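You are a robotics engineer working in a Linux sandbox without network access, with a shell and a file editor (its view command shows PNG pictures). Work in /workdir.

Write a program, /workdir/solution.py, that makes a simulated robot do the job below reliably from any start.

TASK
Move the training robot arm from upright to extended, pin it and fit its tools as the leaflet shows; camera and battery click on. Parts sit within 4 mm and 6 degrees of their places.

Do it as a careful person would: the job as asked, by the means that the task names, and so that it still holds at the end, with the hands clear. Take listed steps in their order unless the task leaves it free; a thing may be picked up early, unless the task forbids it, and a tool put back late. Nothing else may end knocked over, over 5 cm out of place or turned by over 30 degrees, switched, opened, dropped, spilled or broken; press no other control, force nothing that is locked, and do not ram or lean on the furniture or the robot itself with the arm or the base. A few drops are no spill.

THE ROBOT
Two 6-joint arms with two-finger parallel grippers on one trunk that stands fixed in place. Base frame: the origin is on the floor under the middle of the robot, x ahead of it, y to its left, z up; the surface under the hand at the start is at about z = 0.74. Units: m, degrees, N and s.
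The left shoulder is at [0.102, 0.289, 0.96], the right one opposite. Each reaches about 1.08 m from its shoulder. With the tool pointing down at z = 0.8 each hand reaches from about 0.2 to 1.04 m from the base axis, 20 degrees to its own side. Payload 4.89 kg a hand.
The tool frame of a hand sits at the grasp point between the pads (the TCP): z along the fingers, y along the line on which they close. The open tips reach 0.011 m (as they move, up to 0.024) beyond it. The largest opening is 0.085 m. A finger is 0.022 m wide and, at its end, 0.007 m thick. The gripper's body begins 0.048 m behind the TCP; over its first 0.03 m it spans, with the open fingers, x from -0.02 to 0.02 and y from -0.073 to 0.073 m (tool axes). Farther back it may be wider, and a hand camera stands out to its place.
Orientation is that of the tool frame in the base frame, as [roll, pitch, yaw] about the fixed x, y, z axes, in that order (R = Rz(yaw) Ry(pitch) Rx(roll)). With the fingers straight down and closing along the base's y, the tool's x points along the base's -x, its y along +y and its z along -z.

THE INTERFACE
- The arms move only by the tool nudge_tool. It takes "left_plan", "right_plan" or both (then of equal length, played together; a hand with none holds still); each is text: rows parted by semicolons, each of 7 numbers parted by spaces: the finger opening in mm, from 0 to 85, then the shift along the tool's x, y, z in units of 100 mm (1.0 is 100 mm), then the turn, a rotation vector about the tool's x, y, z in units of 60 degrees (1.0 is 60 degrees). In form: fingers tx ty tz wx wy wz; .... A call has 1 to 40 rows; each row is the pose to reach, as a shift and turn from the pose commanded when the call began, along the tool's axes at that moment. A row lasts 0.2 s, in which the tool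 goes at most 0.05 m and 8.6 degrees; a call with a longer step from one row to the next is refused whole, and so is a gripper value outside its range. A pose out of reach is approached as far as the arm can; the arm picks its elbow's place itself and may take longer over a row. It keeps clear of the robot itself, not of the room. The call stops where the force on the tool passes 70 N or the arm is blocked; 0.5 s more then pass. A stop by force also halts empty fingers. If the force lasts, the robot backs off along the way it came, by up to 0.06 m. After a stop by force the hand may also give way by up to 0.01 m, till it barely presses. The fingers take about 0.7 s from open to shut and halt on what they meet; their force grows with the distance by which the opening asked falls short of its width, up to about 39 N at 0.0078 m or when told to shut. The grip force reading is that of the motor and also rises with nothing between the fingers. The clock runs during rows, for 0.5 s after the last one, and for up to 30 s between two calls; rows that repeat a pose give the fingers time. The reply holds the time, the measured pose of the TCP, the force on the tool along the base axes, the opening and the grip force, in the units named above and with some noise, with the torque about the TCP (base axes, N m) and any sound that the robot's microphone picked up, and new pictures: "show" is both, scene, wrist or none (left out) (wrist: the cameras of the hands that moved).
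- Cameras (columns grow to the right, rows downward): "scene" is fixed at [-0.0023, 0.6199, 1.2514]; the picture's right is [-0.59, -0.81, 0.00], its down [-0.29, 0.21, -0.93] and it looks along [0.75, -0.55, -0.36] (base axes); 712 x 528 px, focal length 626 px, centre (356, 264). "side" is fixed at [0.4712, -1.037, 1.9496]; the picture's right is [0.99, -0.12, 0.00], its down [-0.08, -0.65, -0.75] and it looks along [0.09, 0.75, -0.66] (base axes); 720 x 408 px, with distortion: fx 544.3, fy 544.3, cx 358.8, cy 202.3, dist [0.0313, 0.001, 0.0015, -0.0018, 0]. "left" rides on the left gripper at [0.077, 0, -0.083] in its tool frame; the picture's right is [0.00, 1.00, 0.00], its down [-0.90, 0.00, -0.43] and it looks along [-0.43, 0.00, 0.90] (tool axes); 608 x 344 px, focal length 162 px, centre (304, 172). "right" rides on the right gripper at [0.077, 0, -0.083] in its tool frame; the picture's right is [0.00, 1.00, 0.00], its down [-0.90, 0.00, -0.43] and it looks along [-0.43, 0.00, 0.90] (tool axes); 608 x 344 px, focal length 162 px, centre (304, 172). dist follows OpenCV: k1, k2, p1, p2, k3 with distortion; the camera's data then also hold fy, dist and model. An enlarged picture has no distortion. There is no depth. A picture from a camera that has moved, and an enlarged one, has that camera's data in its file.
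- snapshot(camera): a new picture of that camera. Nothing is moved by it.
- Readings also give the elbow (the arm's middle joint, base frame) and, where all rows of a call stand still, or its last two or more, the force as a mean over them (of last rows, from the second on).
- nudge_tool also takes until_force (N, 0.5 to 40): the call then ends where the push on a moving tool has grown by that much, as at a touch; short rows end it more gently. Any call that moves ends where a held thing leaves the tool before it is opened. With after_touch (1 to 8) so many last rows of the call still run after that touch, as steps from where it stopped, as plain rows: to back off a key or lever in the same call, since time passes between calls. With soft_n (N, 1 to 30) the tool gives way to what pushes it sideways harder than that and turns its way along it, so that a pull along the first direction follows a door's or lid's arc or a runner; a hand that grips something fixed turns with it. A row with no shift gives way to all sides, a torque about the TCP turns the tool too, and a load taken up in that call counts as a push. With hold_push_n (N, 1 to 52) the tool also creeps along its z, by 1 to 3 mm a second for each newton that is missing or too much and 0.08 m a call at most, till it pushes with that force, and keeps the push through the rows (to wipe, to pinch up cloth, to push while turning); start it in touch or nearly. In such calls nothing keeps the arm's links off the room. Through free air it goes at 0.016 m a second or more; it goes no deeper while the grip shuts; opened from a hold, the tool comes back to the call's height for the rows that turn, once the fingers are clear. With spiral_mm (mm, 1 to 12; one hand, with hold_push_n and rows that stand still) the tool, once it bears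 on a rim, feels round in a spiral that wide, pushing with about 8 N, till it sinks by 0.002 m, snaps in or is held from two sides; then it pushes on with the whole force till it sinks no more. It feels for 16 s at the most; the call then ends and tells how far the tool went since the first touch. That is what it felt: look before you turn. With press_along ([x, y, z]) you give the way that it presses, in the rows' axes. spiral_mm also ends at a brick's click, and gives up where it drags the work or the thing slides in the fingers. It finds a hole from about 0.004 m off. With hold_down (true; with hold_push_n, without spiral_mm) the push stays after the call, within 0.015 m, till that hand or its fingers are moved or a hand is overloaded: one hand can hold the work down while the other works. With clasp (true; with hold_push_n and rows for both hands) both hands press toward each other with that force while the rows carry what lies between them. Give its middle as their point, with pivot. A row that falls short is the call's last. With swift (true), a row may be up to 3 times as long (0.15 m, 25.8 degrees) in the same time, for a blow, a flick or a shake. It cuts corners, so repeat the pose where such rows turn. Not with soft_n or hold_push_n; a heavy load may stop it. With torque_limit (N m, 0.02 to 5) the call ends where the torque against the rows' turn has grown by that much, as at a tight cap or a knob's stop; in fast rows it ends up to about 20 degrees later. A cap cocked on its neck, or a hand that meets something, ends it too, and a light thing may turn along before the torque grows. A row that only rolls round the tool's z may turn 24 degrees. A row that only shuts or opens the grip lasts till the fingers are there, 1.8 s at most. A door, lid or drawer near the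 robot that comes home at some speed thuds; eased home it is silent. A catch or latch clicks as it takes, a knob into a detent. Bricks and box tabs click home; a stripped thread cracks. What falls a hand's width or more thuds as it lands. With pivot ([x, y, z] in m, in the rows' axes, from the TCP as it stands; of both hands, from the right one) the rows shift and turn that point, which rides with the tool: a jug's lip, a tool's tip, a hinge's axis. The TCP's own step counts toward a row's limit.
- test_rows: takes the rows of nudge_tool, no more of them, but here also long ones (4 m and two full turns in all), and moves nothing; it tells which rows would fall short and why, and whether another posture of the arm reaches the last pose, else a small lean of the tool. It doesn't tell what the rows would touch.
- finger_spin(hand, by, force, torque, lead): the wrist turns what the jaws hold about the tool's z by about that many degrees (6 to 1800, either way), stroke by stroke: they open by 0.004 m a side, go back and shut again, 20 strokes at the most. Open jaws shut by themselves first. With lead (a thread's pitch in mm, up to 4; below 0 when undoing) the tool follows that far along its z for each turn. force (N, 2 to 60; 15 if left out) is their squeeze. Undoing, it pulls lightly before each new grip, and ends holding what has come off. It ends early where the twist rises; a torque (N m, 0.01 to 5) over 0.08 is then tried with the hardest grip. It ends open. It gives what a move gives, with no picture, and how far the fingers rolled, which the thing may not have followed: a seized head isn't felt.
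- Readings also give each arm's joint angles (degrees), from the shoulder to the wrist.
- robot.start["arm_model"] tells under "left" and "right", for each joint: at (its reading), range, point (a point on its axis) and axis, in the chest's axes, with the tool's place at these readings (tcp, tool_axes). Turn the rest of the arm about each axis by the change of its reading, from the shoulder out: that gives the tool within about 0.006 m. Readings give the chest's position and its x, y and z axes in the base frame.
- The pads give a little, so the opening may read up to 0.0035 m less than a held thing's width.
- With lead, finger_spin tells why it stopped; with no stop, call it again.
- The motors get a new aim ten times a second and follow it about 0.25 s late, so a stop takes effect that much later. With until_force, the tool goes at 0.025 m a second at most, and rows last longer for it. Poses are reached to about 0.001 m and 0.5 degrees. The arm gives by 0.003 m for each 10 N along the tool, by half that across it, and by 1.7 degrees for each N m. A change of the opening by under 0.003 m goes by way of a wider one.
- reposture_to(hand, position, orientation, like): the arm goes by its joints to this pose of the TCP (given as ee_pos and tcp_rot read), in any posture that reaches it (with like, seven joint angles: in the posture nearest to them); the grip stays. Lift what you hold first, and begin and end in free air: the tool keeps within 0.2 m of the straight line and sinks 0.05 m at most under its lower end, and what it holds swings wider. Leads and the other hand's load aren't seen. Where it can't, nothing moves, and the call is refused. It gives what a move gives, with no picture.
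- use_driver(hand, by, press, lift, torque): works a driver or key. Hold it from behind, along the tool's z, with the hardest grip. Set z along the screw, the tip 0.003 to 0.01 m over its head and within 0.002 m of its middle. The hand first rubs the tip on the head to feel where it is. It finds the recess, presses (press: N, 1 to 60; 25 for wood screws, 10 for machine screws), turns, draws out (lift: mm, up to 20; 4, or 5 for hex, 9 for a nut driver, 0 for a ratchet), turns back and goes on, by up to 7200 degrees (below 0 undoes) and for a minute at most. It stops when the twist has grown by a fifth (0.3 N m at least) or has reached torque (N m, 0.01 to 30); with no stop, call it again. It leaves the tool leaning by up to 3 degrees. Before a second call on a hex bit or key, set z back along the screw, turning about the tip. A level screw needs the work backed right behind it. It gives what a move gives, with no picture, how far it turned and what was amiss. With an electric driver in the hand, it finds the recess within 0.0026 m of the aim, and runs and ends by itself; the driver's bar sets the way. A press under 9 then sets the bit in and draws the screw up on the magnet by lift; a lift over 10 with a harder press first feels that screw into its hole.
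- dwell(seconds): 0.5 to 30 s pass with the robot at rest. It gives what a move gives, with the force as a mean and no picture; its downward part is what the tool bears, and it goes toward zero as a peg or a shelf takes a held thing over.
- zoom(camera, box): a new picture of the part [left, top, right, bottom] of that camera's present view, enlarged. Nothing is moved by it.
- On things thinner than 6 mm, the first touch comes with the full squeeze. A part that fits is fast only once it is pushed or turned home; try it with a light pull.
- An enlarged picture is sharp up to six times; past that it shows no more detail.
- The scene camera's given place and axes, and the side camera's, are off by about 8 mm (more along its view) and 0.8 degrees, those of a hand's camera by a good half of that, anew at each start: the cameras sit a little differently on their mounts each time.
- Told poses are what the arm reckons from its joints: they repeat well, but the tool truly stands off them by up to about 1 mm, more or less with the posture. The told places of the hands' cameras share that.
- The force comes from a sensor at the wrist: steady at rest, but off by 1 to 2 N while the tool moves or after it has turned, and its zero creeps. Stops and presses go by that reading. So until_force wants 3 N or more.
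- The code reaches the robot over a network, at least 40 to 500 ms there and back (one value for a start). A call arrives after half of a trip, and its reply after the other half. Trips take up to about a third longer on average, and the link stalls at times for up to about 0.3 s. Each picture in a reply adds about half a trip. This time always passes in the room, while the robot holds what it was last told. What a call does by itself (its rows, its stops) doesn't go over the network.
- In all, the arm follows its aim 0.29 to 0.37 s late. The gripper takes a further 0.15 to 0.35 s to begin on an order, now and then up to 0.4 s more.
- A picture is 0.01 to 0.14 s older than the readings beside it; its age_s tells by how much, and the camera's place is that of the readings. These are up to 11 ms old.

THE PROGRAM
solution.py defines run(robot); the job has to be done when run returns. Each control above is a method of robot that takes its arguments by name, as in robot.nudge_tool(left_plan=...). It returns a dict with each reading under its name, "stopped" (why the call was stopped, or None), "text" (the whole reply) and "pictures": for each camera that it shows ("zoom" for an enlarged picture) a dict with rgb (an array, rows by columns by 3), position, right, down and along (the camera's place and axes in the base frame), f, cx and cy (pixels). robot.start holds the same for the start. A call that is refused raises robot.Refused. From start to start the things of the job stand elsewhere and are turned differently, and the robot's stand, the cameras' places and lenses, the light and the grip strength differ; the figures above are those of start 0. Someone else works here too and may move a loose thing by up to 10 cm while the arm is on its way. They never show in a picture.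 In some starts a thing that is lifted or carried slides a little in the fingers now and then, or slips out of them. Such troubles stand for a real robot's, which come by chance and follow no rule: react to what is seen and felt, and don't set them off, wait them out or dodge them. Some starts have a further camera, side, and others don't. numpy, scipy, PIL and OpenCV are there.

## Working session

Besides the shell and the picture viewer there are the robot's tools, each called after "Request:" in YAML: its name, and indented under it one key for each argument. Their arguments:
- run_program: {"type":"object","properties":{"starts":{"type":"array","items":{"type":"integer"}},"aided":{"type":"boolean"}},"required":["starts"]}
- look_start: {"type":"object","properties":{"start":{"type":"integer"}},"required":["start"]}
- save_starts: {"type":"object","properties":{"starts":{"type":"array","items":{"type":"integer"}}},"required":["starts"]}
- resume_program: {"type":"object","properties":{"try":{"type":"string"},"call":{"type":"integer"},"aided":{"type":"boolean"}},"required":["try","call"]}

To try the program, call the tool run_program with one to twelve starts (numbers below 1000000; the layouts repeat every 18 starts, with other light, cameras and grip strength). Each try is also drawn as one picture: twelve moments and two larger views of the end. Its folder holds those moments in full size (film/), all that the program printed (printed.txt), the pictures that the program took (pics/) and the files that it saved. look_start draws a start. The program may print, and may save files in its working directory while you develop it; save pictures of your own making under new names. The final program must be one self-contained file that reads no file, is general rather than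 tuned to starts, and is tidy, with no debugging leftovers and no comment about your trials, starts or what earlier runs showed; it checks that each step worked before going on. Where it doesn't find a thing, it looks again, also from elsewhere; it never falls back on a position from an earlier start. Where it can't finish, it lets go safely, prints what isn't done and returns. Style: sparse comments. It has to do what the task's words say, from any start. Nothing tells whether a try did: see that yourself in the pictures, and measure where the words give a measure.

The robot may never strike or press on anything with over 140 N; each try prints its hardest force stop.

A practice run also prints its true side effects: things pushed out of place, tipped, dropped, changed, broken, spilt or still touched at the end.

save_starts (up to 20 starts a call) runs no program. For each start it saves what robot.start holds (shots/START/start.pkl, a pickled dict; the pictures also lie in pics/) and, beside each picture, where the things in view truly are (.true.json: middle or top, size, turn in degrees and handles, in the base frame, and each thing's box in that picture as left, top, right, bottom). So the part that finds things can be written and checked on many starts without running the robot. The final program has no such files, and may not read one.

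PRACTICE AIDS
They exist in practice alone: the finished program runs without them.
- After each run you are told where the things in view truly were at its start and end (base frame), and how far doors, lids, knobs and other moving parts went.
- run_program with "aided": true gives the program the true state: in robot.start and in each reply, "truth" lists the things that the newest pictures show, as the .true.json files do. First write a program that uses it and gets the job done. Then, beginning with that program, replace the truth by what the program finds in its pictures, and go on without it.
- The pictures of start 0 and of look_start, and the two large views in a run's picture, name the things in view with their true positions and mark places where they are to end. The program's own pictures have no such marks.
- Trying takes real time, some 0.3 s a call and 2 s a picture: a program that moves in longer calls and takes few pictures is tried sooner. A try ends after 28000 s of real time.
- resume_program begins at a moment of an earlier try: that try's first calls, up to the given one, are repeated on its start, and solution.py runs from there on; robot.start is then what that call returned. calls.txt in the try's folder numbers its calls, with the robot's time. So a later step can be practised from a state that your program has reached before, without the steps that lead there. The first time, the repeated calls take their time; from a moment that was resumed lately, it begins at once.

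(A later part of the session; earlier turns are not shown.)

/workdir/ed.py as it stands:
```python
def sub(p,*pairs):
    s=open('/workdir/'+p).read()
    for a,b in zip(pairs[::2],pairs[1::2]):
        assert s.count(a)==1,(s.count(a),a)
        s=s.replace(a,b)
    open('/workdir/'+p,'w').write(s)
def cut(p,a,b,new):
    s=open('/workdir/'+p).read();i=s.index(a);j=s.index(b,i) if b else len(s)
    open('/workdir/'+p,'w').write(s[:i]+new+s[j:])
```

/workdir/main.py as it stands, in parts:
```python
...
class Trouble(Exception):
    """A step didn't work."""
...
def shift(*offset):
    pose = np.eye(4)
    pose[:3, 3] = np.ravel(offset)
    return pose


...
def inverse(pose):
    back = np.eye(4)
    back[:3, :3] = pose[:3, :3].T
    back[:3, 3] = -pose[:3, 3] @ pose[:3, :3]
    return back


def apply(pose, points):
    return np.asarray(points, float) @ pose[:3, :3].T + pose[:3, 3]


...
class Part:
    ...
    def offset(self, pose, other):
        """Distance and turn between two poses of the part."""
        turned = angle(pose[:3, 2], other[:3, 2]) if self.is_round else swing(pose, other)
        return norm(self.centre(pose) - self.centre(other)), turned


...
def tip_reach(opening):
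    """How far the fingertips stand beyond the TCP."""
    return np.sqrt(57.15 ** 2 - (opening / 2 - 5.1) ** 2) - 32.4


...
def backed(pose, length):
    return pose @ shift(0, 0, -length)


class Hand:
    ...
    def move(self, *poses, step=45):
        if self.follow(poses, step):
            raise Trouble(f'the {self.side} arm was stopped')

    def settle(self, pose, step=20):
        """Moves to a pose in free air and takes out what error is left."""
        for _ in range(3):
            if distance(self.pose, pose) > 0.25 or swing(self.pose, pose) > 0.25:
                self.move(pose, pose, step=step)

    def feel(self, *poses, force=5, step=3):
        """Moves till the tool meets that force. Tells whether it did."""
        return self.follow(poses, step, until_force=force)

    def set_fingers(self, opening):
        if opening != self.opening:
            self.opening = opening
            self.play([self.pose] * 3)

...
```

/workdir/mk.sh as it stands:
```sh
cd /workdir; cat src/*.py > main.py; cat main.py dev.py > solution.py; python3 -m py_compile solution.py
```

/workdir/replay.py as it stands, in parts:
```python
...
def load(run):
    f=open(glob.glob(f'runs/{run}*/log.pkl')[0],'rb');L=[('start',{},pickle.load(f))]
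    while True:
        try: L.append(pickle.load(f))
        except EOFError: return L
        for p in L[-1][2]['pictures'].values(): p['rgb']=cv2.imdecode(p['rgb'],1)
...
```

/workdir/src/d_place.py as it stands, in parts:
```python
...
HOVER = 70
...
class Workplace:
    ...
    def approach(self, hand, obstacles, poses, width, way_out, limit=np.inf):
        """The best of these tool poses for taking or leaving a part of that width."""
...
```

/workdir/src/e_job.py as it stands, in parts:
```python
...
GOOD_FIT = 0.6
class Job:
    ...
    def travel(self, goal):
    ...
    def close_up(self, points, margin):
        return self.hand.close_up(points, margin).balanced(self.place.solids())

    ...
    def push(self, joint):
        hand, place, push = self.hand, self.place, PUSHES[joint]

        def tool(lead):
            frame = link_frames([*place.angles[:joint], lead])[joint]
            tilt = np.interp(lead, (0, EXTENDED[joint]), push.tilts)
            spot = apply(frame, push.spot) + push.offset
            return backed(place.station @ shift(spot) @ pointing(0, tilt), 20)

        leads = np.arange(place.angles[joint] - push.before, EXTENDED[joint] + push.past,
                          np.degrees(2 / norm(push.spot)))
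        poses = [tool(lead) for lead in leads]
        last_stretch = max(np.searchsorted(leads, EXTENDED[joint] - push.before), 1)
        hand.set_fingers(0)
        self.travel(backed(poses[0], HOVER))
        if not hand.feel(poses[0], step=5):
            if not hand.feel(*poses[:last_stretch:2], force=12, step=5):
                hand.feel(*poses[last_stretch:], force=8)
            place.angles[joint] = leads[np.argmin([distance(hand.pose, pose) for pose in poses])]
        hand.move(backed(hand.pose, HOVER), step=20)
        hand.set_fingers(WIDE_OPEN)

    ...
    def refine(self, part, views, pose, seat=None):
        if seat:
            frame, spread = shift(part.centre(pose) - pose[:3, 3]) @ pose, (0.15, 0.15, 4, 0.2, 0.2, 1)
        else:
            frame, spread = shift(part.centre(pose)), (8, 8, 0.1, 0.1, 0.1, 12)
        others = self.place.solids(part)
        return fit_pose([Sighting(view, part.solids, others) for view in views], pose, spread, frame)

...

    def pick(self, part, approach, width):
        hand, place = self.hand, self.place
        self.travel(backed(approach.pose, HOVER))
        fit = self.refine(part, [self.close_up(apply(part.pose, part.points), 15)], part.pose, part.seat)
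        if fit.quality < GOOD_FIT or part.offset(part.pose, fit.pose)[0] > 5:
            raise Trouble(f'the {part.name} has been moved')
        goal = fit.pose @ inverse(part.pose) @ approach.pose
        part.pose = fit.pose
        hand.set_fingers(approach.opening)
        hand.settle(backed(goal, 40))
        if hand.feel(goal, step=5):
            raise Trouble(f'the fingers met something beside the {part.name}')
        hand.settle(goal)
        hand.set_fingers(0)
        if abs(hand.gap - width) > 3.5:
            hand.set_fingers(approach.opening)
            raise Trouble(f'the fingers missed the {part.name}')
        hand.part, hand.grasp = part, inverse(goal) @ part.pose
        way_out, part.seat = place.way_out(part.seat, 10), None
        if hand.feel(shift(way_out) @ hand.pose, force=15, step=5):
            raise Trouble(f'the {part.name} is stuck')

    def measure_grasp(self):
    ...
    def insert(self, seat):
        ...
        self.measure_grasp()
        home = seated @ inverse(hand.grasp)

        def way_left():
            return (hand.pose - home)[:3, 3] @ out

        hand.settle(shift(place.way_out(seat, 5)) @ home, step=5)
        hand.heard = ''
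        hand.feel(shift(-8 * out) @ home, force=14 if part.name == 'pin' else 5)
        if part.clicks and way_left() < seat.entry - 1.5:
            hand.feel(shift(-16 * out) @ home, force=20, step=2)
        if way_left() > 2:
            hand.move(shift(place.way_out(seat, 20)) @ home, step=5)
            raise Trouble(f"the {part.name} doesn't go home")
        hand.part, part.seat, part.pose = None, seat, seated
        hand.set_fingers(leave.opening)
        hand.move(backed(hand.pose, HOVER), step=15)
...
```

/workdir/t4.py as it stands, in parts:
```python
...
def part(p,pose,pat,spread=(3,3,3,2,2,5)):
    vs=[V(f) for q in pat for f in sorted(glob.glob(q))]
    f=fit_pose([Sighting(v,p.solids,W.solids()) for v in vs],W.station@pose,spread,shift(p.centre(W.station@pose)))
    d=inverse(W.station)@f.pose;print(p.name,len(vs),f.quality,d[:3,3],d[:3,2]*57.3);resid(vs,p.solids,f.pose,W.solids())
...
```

```bash
cd /workdir; sed -n 23,95p runs/011_start0/printed.txt | cut -c1-190
```

```text
   [34] fit read_joint q=0.98 d=[ 0.  -0.3 -0.1][-1.7  0.  -0. ] 
   [34] read_joint [50.  55.  74.5] true [50.0, 55.0, 75.0] (0.0s)
== [34] t=102.9 check the extended arm
   [42] fit measure_station q=0.94 d=[ 0.5 -0.  -2.8][-0.  -0.  -0.1] station [711.  200.  740.1] [-0.01, -0.03, -0.18] mount [0.03, -4.91, 6.02, 0.2, -0.09, 0.25]
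   [42] fit measure_station q=0.98 d=[-0.2 -0.  -0. ][-0.  0.  0.] station [710.8 200.  740.1] [-0.02, 0.0, -0.14] mount [-0.19, -5.12, 6.0, 0.14, -0.05, 0.22]
== [46] t=123.0 pin the shoulder
   [48] fit inspect q=0.96 d=[ 0.  -0.   0.6][ 0.  0. -0.] pin at [-13.3 115.   33.6] err [ 0.8 -0.  -0.3] yaw 179.5/-90.0 tilt 91.7/92
   [48] take left pin width 18 cost 6.5 open 30 coords [ -9.7 622.4 787.6  -0.   -1.7  -0.1] (0.3s)
   [52] fit pick q=0.88 d=[ 0.   0.2 -0. ][-0.1  0.  -0.1] pin at [-13.2 115.1  33.7] err [ 0.8  0.1 -0.3] yaw -178.7/-90.0 tilt 91.7/92
   [57] feel {'step': 5} hit=False short [ 0.7 -0.4  0.9] F [-0.2  0.1  0.1] gap 29.6 (0.0s)
   [62] feel {'force': 15, 'step': 5} hit=False short [-0.1 -0.1  0.1] F [ 0.  -0.2  0.1] gap 17.7 (0.0s)
   [66] fit measure_grasp q=0.88 d=[ 0.8  0.1 -0.3][-0.  -0.4 -0.1] pin at [-63.5  18.5  96. ] err [0.4 0.7 0.1] yaw 145.1/-90.0 tilt 90.4/90
   [71] feel {'force': 14} hit=True short [-8.2 -0.1  0.1] F [0.1 0.4 0.1] gap 17.7 (0.0s)
   [75] fit insert q=0.98 d=[0.  0.1 0.6][-0.  0. -0.] pin at [-5.6 18.3 95.5] err [0.3 0.3 0.6] yaw -7.1/-90.0 tilt 90.0/91
== [75] t=178.1 pin the elbow
   [77] fit inspect q=0.94 d=[0.  0.1 0.7][ 0.  0. -0.] pin at [-13.4 165.1  33.6] err [ 0.8  0.1 -0.3] yaw -179.5/-90.0 tilt 91.7/92
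   [77] take left pin width 18 cost 5.5 open 40 coords [ -5.1 615.8 793.6   0.   -1.7  -0.1] (0.2s)
   [81] fit pick q=0.82 d=[ 0.  -0.   0.3][ 0.  0. -0.] pin at [-13.7 165.1  33.7] err [ 0.5  0.1 -0.3] yaw -179.1/-90.0 tilt 91.7/92
   [86] feel {'step': 5} hit=False short [-0.1  0.2 -0.3] F [ 0.  -0.1  0.5] gap 40.5 (0.0s)
   [91] feel {'force': 15, 'step': 5} hit=False short [ 0.1 -0.  -0.5] F [ 0.2  0.3 -0.4] gap 18.0 (0.0s)
   [93] fit measure_grasp q=0.99 d=[ 0.1  0.2 -0.7][-0.1 -0.1 -0. ] pin at [ -62.7 -105.5  198. ] err [-0.2  0.7  1.1] yaw 130.0/-90.0 tilt 90.1/90
   [98] feel {'force': 14} hit=True short [-8.1 -0.2  0.1] F [-0.5  0.  -0.5] gap 18.0 (0.0s)
   [102] fit insert q=0.98 d=[0.  0.1 0.4][ 0.  0. -0.] pin at [  -5.4 -105.3  195.9] err [0.1 0.7 0.1] yaw 41.3/-90.0 tilt 90.0/91
== [102] t=226.6 pin the wrist
   [104] fit inspect q=0.98 d=[ 0.  -0.   0.8][ 0.1  0.  -0. ] pin at [-13.5 215.   33.6] err [ 0.8  0.  -0.4] yaw -179.9/-90.0 tilt 91.7/92
   [104] take left pin width 18 cost 5.3 open 40 coords [ -0.5 613.5 787.5   0.   -1.7  -0.1] (0.2s)
   [107] fit pick q=0.92 d=[ 0.  -0.  -0.1][ 0.1  0.  -0. ] pin at [-13.4 215.   33.7] err [ 0.9 -0.  -0.3] yaw -179.5/-90.0 tilt 91.7/92
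   [112] feel {'step': 5} hit=False short [-0.1 -0.4 -0.4] F [0.1 0.  0. ] gap 40.5 (0.0s)
   [117] feel {'force': 15, 'step': 5} hit=False short [ 0.4 -0.  -0.2] F [ 0.4 -0.5 -0.5] gap 17.7 (0.0s)
   [121] fit measure_grasp q=0.99 d=[-0.1  0.2 -0.8][-0.  -0.3  0. ] pin at [ -62.2 -228.9  160.1] err [-0.   0.3  1.2] yaw 147.9/-90.0 tilt 90.4/90
   [126] feel {'force': 14} hit=True short [-7.8  0.2  0.4] F [-0.1  0.3 -0.1] gap 17.7 (0.0s)
   [130] fit insert q=0.99 d=[0.  0.1 0.2][-0.  0. -0.] pin at [  -5.2 -229.6  158.6] err [0.1 0.4 0.8] yaw 6.6/-90.0 tilt 90.0/91
== [130] t=281.2 fit the camera
   [132] fit inspect q=0.86 d=[-1.  -2.1 -0. ][ 0.  -0.   3.6] camera at [-133.5  -69.4   14. ] err [ 0.2 -0.1  0.1] yaw 168.6/169.0 tilt 0.0/0
   [132] fit inspect q=0.88 d=[-0.8  1.2 -0. ][  0.   -0.  -11.4] camera at [-133.5  -69.4   14. ] err [ 0.2 -0.1  0.1] yaw 168.6/169.0 tilt 0.0/0
   [132] fit inspect q=0.58 d=[-2.7  0.4 -0. ][ 0.  -0.   3.8] camera at [-121.7  -71.7   14. ] err [11.9 -2.4  0.1] yaw -11.2/169.0 tilt 0.0/0
   [132] fit inspect q=0.22 d=[ 1.   1.9 -0. ][ 0.  -0.   4.6] camera at [-125.4  -74.5   14. ] err [ 8.2 -5.2  0.1] yaw -100.4/169.0 tilt 0.0/0
   [132] fit inspect q=0.16 d=[ 3.6 -2.  -0. ][ 0.  -0.  18.9] camera at [-126.1  -77.8   14. ] err [ 7.5 -8.5  0.1] yaw -101.1/169.0 tilt 0.0/0
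   [132] take left camera width 26 cost 3.6 open 48 coords [-29.  598.2 777.3   0.   -0.  -11.4] (0.1s)
   [136] fit pick q=0.93 d=[ 0.3  0.4 -0. ][-0.  -0.  -0.1] camera at [-133.2  -68.9   14. ] err [0.4 0.4 0.1] yaw 168.5/169.0 tilt 0.0/0
   [141] feel {'step': 5} hit=False short [ 0.2 -0.6  0.6] F [0.  0.2 0.1] gap 47.9 (0.0s)
   [146] feel {'force': 15, 'step': 5} hit=False short [ 0.   0.2 -0.6] F [-0.1 -0.2 -0.4] gap 26.0 (0.0s)
   [148] fit measure_grasp q=0.97 d=[ 1.2 -0.   1.1][ 0.  -0.2  0.1] camera at [  28.3 -177.9  224. ] err [-0.4  0.1  0.2] yaw -90.2/-90.0 tilt 0.2/0
   [153] feel {'force': 5} hit=True short [-0.2 -0.3 14.7] F [-0.7  0.1  0. ] gap 26.0 (0.0s)
Trying again: the camera doesn't go home.
   [156] fit measure_grasp q=0.98 d=[ 0.  -0.1  0.3][ 0.1  0.1 -0.1] camera at [  28.6 -176.6  224.5] err [-0.   0.4 -0.3] yaw -90.2/-90.0 tilt 0.3/1
   [160] NOTE ['heard: snap']
   [161] feel {'force': 5} hit=True short [-0.6 -0.3  7.7] F [ 0.4 -0.7  0.3] gap 26.0 (0.0s)
   [163] feel {'force': 20, 'step': 2} hit=True short [-0.6 -0.2 15.7] F [ 0.3 -0.1 -0.2] gap 26.0 (0.0s)
   [167] fit insert q=0.97 d=[ 0.  -0.4 -0. ][ 0.1  0.  -0.3] camera at [  27.6 -177.   197. ] err [-0.1 -0.1  0.1] yaw -90.5/-90.0 tilt 0.1/0
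== [167] t=345.9 fit the nutrunner
   [178] fit measure_station q=0.93 d=[-0.1  0.  -0.2][0. 0. 0.] station [710.7 200.  739.9] [0.01, 0.04, -0.11] mount [0.61, 3.68, -0.82, 0.18, 0.56, 0.06]
   [178] fit measure_station q=0.94 d=[-0.2  0.  -0.1][0. 0. 0.] station [710.5 200.  739.8] [0.02, 0.05, -0.09] mount [0.45, 3.59, -0.81, 0.19, 0.6, 0.04]
   [178] change_hands right (1.2s)
   [180] fit inspect q=0.93 d=[ 1.4 -0.9  0. ][ 0.  -0.  -1.5] nutrunner at [-108.1 -304.8   76. ] err [-0.   0.3 -0.2] yaw -1.5/-94.0 tilt 0.0/0
   [180] fit inspect q=0.92 d=[-1.   1.4  0. ][ 0.  -0.   3.7] nutrunner at [-108.1 -304.8   76. ] err [-0.   0.3 -0.2] yaw 3.7/-94.0 tilt 0.0/0
   [180] fit inspect q=0.92 d=[-1.1 -2.5  0. ][ 0.  -0.   3.7] nutrunner at [-108.1 -304.8   76. ] err [-0.   0.3 -0.2] yaw 3.7/-94.0 tilt 0.0/0
   [180] fit inspect q=0.93 d=[-0.2  3.9  0. ][ 0.  -0.   6.2] nutrunner at [-108.1 -304.8   76. ] err [-0.   0.3 -0.2] yaw 6.2/-94.0 tilt 0.0/0
   [180] take right nutrunner width 30 cost 0.1 open 52 coords [ 30.2 627.  879.7   0.   -0.    6.2] (0.0s)
   [182] fit pick q=0.91 d=[ 0. -0.  0.][ 0.  -0.   5.5] nutrunner at [-108.1 -304.9   76. ] err [ 0.   0.3 -0.2] yaw 11.7/-94.0 tilt 0.0/0
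   [187] feel {'step': 5} hit=False short [-0.2  0.2  0.3] F [ 0.3  0.2 -0.2] gap 52.0 (0.0s)
   [192] feel {'force': 15, 'step': 5} hit=False short [ 0.  -0.1 -0.4] F [ 0.9 -0.1 -1.7] gap 29.6 (0.0s)
   [194] fit measure_grasp q=0.71 d=[0.2 0.1 0.4][-0.1 -0.  -0. ] nutrunner at [   0.  -285.2  246.5] err [ 0.3 -0.3 -0.8] yaw 0.3/-106.0 tilt 0.2/0
   [199] feel {'force': 5} hit=True short [-0.1 -0.1  8.6] F [-0.1 -0.1 -0.3] gap 29.6 (0.0s)
   [203] fit insert q=0.71 d=[0.1 0.1 0.6][ 0.  -0.2 -0. ] nutrunner at [   0.1 -284.7  137.6] err [0.2 0.2 0.3] yaw -0.1/-106.0 tilt 0.1/0
== [203] t=433.2 fit the battery
   [205] fit inspect q=0.94 d=[-0.5  1.2 -0. ][0.  0.  2.9] battery at [ -92.9 -235.7   15.5] err [0.2 0.5 0.3] yaw 2.9/-22.0 tilt 0.0/0
   [205] take right battery width 30 cost 3.5 open 52 coords [ 34.6 677.  775.7   0.    0.  -42.1] (1.1s)
   [209] fit pick q=0.93 d=[-0.2  0.  -0. ][0.  0.  1.3] battery at [ -93.1 -235.6   15.5] err [0.1 0.5 0.3] yaw 4.2/-22.0 tilt 0.0/0
   [211] TRUTH battery moved by [-52. -17.   0.] to [0.565, -0.053, 0.755] yaw -40.0 tilt 0 tcp [617.3 -35.4 846.3]
   [214] feel {'step': 5} hit=False short [ 0.2 -0.4 -0.7] F [-0.6  0.   0.2] gap 52.0 (0.0s)
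Trying again: the fingers missed the battery.
   [223] fit inspect q=0.94 d=[-3.   0.7 -0. ][-0.   0.   2.4] battery at [-145.3 -252.4   15.4] err [-0.2  0.9  0.3] yaw 2.4/-40.0 tilt 0.0/0
```

View /workdir/runs/011_start0/film.png

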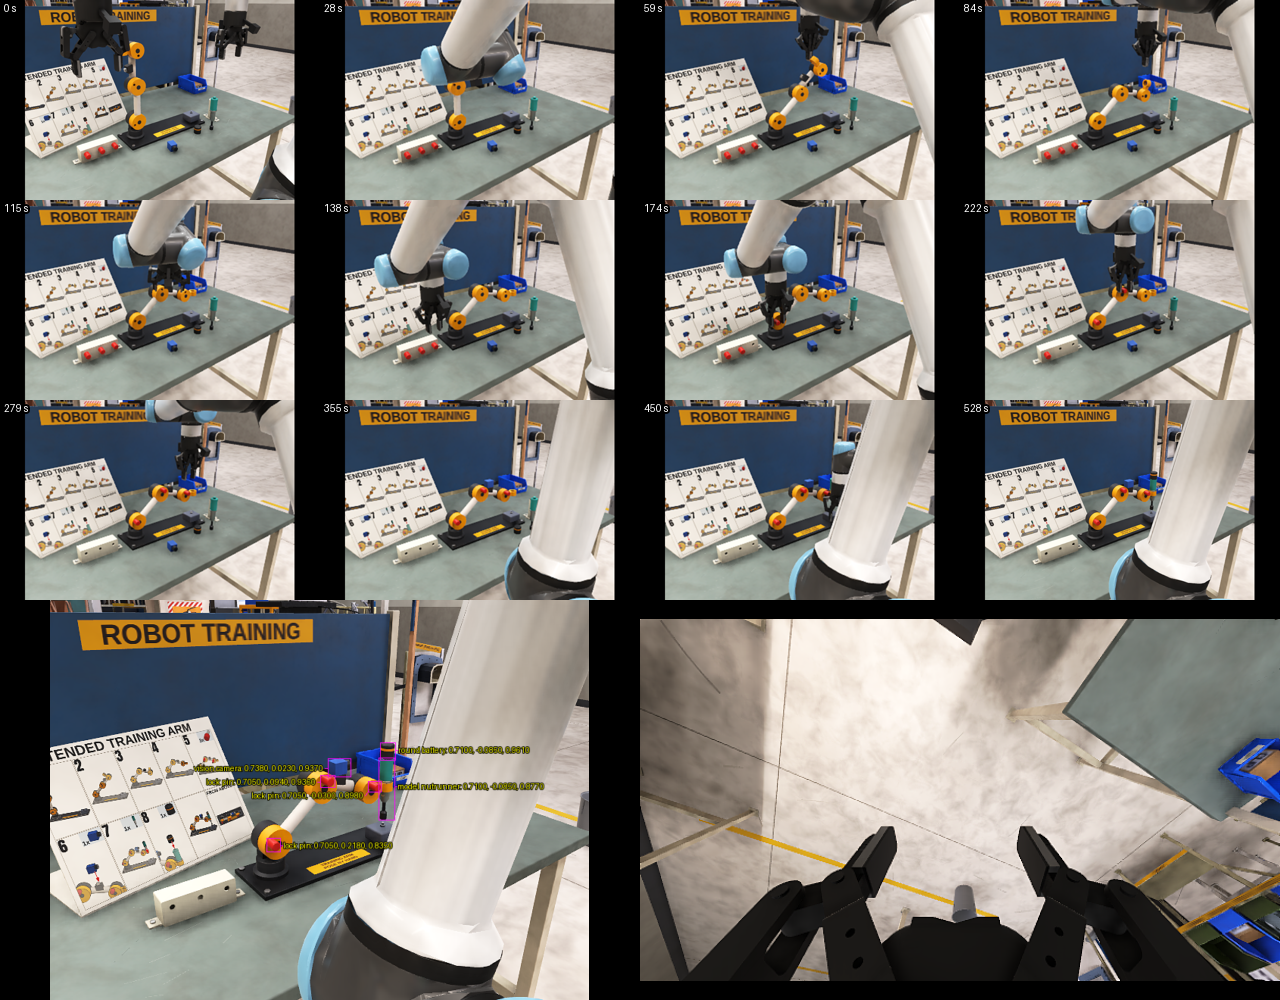

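```bash
cd /workdir && python3 - <<'E'
from ed import *
cut('src/e_job.py','    def pick(self','        hand.set_fingers(0)\n        if abs','''    def pick(self, part, approach, width):
        hand, place = self.hand, self.place
        grip = inverse(part.pose) @ approach.pose
        clear = tip_reach(approach.opening) - apply(inverse(grip), part.points)[:, 2].min() + 6

        def aim(tolerance):
            view = self.close_up(apply(part.pose, part.points), 15)
            fit = self.refine(part, [view], part.pose, part.seat)
            if fit.quality < GOOD_FIT or part.offset(part.pose, fit.pose)[0] > tolerance:
                raise Trouble(f'the {part.name} has been moved')
            return fit.pose

        self.travel(backed(approach.pose, HOVER))
        hand.set_fingers(approach.opening)
        hand.move(backed(approach.pose, min(clear, HOVER)), step=10)
        part.pose = aim(5)
        goal = part.pose @ grip
        if hand.feel(backed(goal, min(clear, HOVER)), goal, step=5):
            raise Trouble(f'the fingers met something beside the {part.name}')
        hand.settle(goal)
        aim(2.5)
''')
sub('src/e_job.py',"hand.part, hand.grasp = part, inverse(goal) @ part.pose","""miss = (inverse(hand.pose) @ goal)[:3, 3] * (1, 0, 1)
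        hand.part, hand.grasp = part, shift(miss) @ inverse(grip)""","force=14 if part.name == 'pin' else 5","force=5 if part.name == 'nutrunner' else 14")
E
sh mk.sh; python3 - <<'E'
from replay import *
L=load('011')
for i in list(range(53,75))+list(range(137,166)):
    n,k,r=L[i]
    if n=='nudge_tool': print(i,r['clock'],k['left_plan'].count(';')+1,k['left_plan'].split(';')[-1],r['left_ee_pos'],r['left_tcp_rot'],r['left_finger_gap'],r['left_finger_force'])
E
```

```text
53 138.2 3  30.00000 0.00000 0.00000 0.00000 0.00000 0.00000 0.00000 [0.6726, 0.3149, 0.8578] [-179.8, 2.0, 179.9] 0.0296 0.0
54 139.8 4  30.00000 0.01198 0.00383 0.30179 -0.00399 0.00549 0.00145 [0.672, 0.3156, 0.8273] [179.9, 1.6, 179.9] 0.0296 0.1
55 141.2 3  30.00000 -0.00465 -0.00421 -0.00285 0.00101 -0.00118 0.00145 [0.6727, 0.3149, 0.8275] [179.9, 1.6, 179.9] 0.0296 0.1
56 142.6 3  30.00000 0.00241 0.00277 -0.00103 0.00101 -0.00118 0.00145 [0.6718, 0.3155, 0.8272] [179.9, 1.6, 179.9] 0.0296 0.1
57 145.2 9  30.00000 -0.00717 -0.00363 0.39621 0.00101 -0.00118 0.00145 [0.6743, 0.3148, 0.7885] [179.9, 1.5, 179.4] 0.0296 0.0
58 146.7 3  30.00000 0.00704 0.00395 0.00869 0.00078 -0.00283 -0.00688 [0.6733, 0.3154, 0.7873] [-179.8, 2.0, 179.9] 0.0296 0.0
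59 148.1 3  30.00000 -0.00334 -0.00197 -0.00302 -0.00399 0.00549 0.00145 [0.6733, 0.3153, 0.7873] [179.9, 1.5, 179.9] 0.0296 0.1
60 149.5 3  30.00000 -0.00331 -0.00096 -0.00305 0.00101 -0.00284 0.00145 [0.6733, 0.3153, 0.7873] [179.9, 1.5, 179.9] 0.0296 0.2
61 151.5 3  0.00000 0.00000 0.00000 0.00000 0.00000 0.00000 0.00000 [0.6741, 0.3147, 0.7874] [179.9, 1.5, 179.9] 0.018 39.0
62 154.6 11  0.00000 0.47984 0.00039 -0.01257 0.00000 0.00000 0.00000 [0.626, 0.3147, 0.7875] [179.9, 1.5, 179.9] 0.0177 38.7
63 158.3 14  0.00000 -0.02070 -0.96043 -1.47575 0.00202 0.02500 0.00075 [0.6229, 0.2186, 0.935] [179.9, 0.3, 179.9] 0.0177 38.7
65 161.2 7  0.00000 -0.00699 -0.00343 0.84816 0.00201 0.00500 0.00074 [0.6243, 0.2186, 0.8503] [-179.7, 0.0, 179.9] 0.0177 38.6
67 163.5 6  0.00000 -0.15567 -0.00353 0.00386 -0.00420 0.00654 0.00305 [0.6399, 0.2178, 0.85] [180.0, -0.4, 179.4] 0.0177 38.9
68 164.9 3  0.00000 0.00038 0.00417 0.00084 0.00084 -0.00014 -0.00526 [0.6406, 0.2186, 0.8498] [180.0, -0.4, 179.9] 0.0177 38.7
69 166.3 3  0.00000 0.00734 -0.00384 -0.00111 0.00079 -0.00013 0.00307 [0.639, 0.2182, 0.8499] [180.0, -0.4, 179.9] 0.0177 39.0
70 170.7 19  0.00000 -0.51865 -0.00020 -0.00378 0.00079 -0.00013 0.00307 [0.6827, 0.218, 0.85] [179.9, -0.8, 179.6] 0.0177 39.1
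72 173.8 3  40.00000 0.00000 0.00000 0.00000 0.00000 0.00000 0.00000 [0.6827, 0.218, 0.85] [179.9, -0.8, 179.6] 0.0399 0.1
73 175.9 6  40.00000 0.00000 0.00000 -0.70000 0.00000 0.00000 0.00000 [0.684, 0.2181, 0.9196] [179.9, -0.8, 179.6] 0.0399 0.1
74 178.1 3  85.00000 0.00000 0.00000 0.00000 0.00000 0.00000 0.00000 [0.684, 0.2181, 0.9196] [179.9, -0.8, 179.6] 0.0848 0.2
137 293.2 3  48.00000 0.00000 0.00000 0.00000 0.00000 0.00000 0.00000 [0.5834, 0.1297, 0.8473] [179.7, 0.1, 168.6] 0.0479 0.1
138 294.8 4  48.00000 0.00234 0.00269 0.30041 0.00489 0.00151 0.00172 [0.5837, 0.1299, 0.8176] [-179.9, 0.0, 168.6] 0.0479 0.0
139 296.2 3  48.00000 0.00436 0.00172 0.00339 -0.00177 -0.00015 0.00171 [0.5828, 0.1301, 0.8171] [-179.9, 0.0, 168.1] 0.0479 0.0
140 297.7 3  48.00000 -0.00484 0.00157 -0.00160 -0.00177 -0.00015 -0.00662 [0.5835, 0.131, 0.8167] [-179.9, 0.0, 168.6] 0.0479 0.0
141 300.3 9  48.00000 0.00016 -0.00794 0.39441 -0.00177 -0.00015 0.00171 [0.5835, 0.1296, 0.7779] [179.7, 0.1, 168.6] 0.0479 0.0
142 301.7 3  48.00000 0.00294 0.00506 0.00642 0.00489 0.00151 0.00172 [0.5836, 0.1299, 0.777] [-179.9, -0.1, 168.6] 0.0479 0.1
143 303.1 3  48.00000 0.00332 0.00195 -0.00260 -0.00177 -0.00181 0.00171 [0.5825, 0.1304, 0.7771] [-179.9, -0.1, 168.6] 0.0479 0.3
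144 304.6 3  48.00000 -0.00845 -0.00078 -0.00162 -0.00177 -0.00181 0.00171 [0.5834, 0.1296, 0.7781] [179.7, 0.2, 168.1] 0.0479 0.1
145 306.6 3  0.00000 0.00000 0.00000 0.00000 0.00000 0.00000 0.00000 [0.584, 0.1303, 0.7781] [179.7, 0.1, 168.1] 0.026 38.8
146 308.2 4  0.00000 -0.00017 0.00052 -0.10000 0.00000 0.00000 0.00000 [0.584, 0.1305, 0.7875] [179.7, 0.2, 168.1] 0.026 38.9
147 316.6 37  0.00000 -1.72684 -0.66461 -2.00589 0.00095 0.00710 -1.69592 [0.7386, 0.0293, 0.9885] [-180.0, 0.0, -90.1] 0.026 39.0
149 318.8 5  0.00000 -0.00947 0.00238 0.14071 -0.00082 0.00290 -0.00060 [0.7382, 0.0306, 0.9748] [-180.0, 0.0, -90.1] 0.026 38.7
150 320.2 3  0.00000 0.00352 -0.00164 0.00371 -0.00082 0.00290 -0.00060 [0.7383, 0.0307, 0.9746] [179.7, -0.4, -90.1] 0.026 38.9
151 321.6 3  0.00000 0.00451 -0.00065 0.00174 0.00419 -0.00377 -0.00061 [0.7379, 0.0296, 0.9739] [-179.9, -0.3, -89.7] 0.026 38.4
152 323.3 8  0.00000 -0.00745 -0.00431 0.20468 -0.00251 -0.00210 0.00607 [0.7381, 0.0299, 0.9679] [-180.0, -0.3, -89.7] 0.026 39.2
154 326.6 6  0.00000 -0.00241 -0.00165 -0.21331 -0.00084 -0.00211 0.00607 [0.738, 0.03, 0.9894] [180.0, -0.3, -90.2] 0.026 39.1
155 328.2 4  0.00000 -0.00254 -0.00362 -0.00030 -0.00081 -0.00210 -0.00227 [0.7388, 0.0308, 0.9892] [180.0, -0.3, -90.2] 0.026 38.6
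157 330.4 5  0.00000 0.00466 0.00558 0.14516 -0.00216 -0.00435 -0.00120 [0.7384, 0.0301, 0.9746] [179.9, 0.4, -90.2] 0.026 39.0
158 331.8 3  0.00000 -0.00160 0.00160 -0.00086 -0.00051 0.00732 -0.00118 [0.7385, 0.0302, 0.9745] [179.6, 0.0, -90.2] 0.026 38.8
159 333.3 3  0.00000 -0.00059 0.00261 -0.00185 0.00450 0.00065 -0.00119 [0.7381, 0.0303, 0.9748] [180.0, -0.3, -90.2] 0.026 38.8
160 335.5 9  0.00000 -0.00063 -0.00140 0.21113 -0.00216 -0.00435 -0.00120 [0.7376, 0.03, 0.9614] [179.8, 0.0, -90.2] 0.026 38.4
162 338.8 9  0.00000 -0.00252 -0.00694 0.15711 0.00117 0.00065 -0.00119 [0.7376, 0.03, 0.9614] [179.8, 0.0, -90.2] 0.026 39.0
164 341.9 3  48.00000 0.00000 0.00000 0.00000 0.00000 0.00000 0.00000 [0.7383, 0.0308, 0.9615] [179.8, 0.0, -89.7] 0.0476 0.1
165 343.9 6  48.00000 0.00000 0.00000 -0.70000 0.00000 0.00000 0.00000 [0.7379, 0.031, 1.0307] [179.8, 0.0, -89.7] 0.0476 0.1
```

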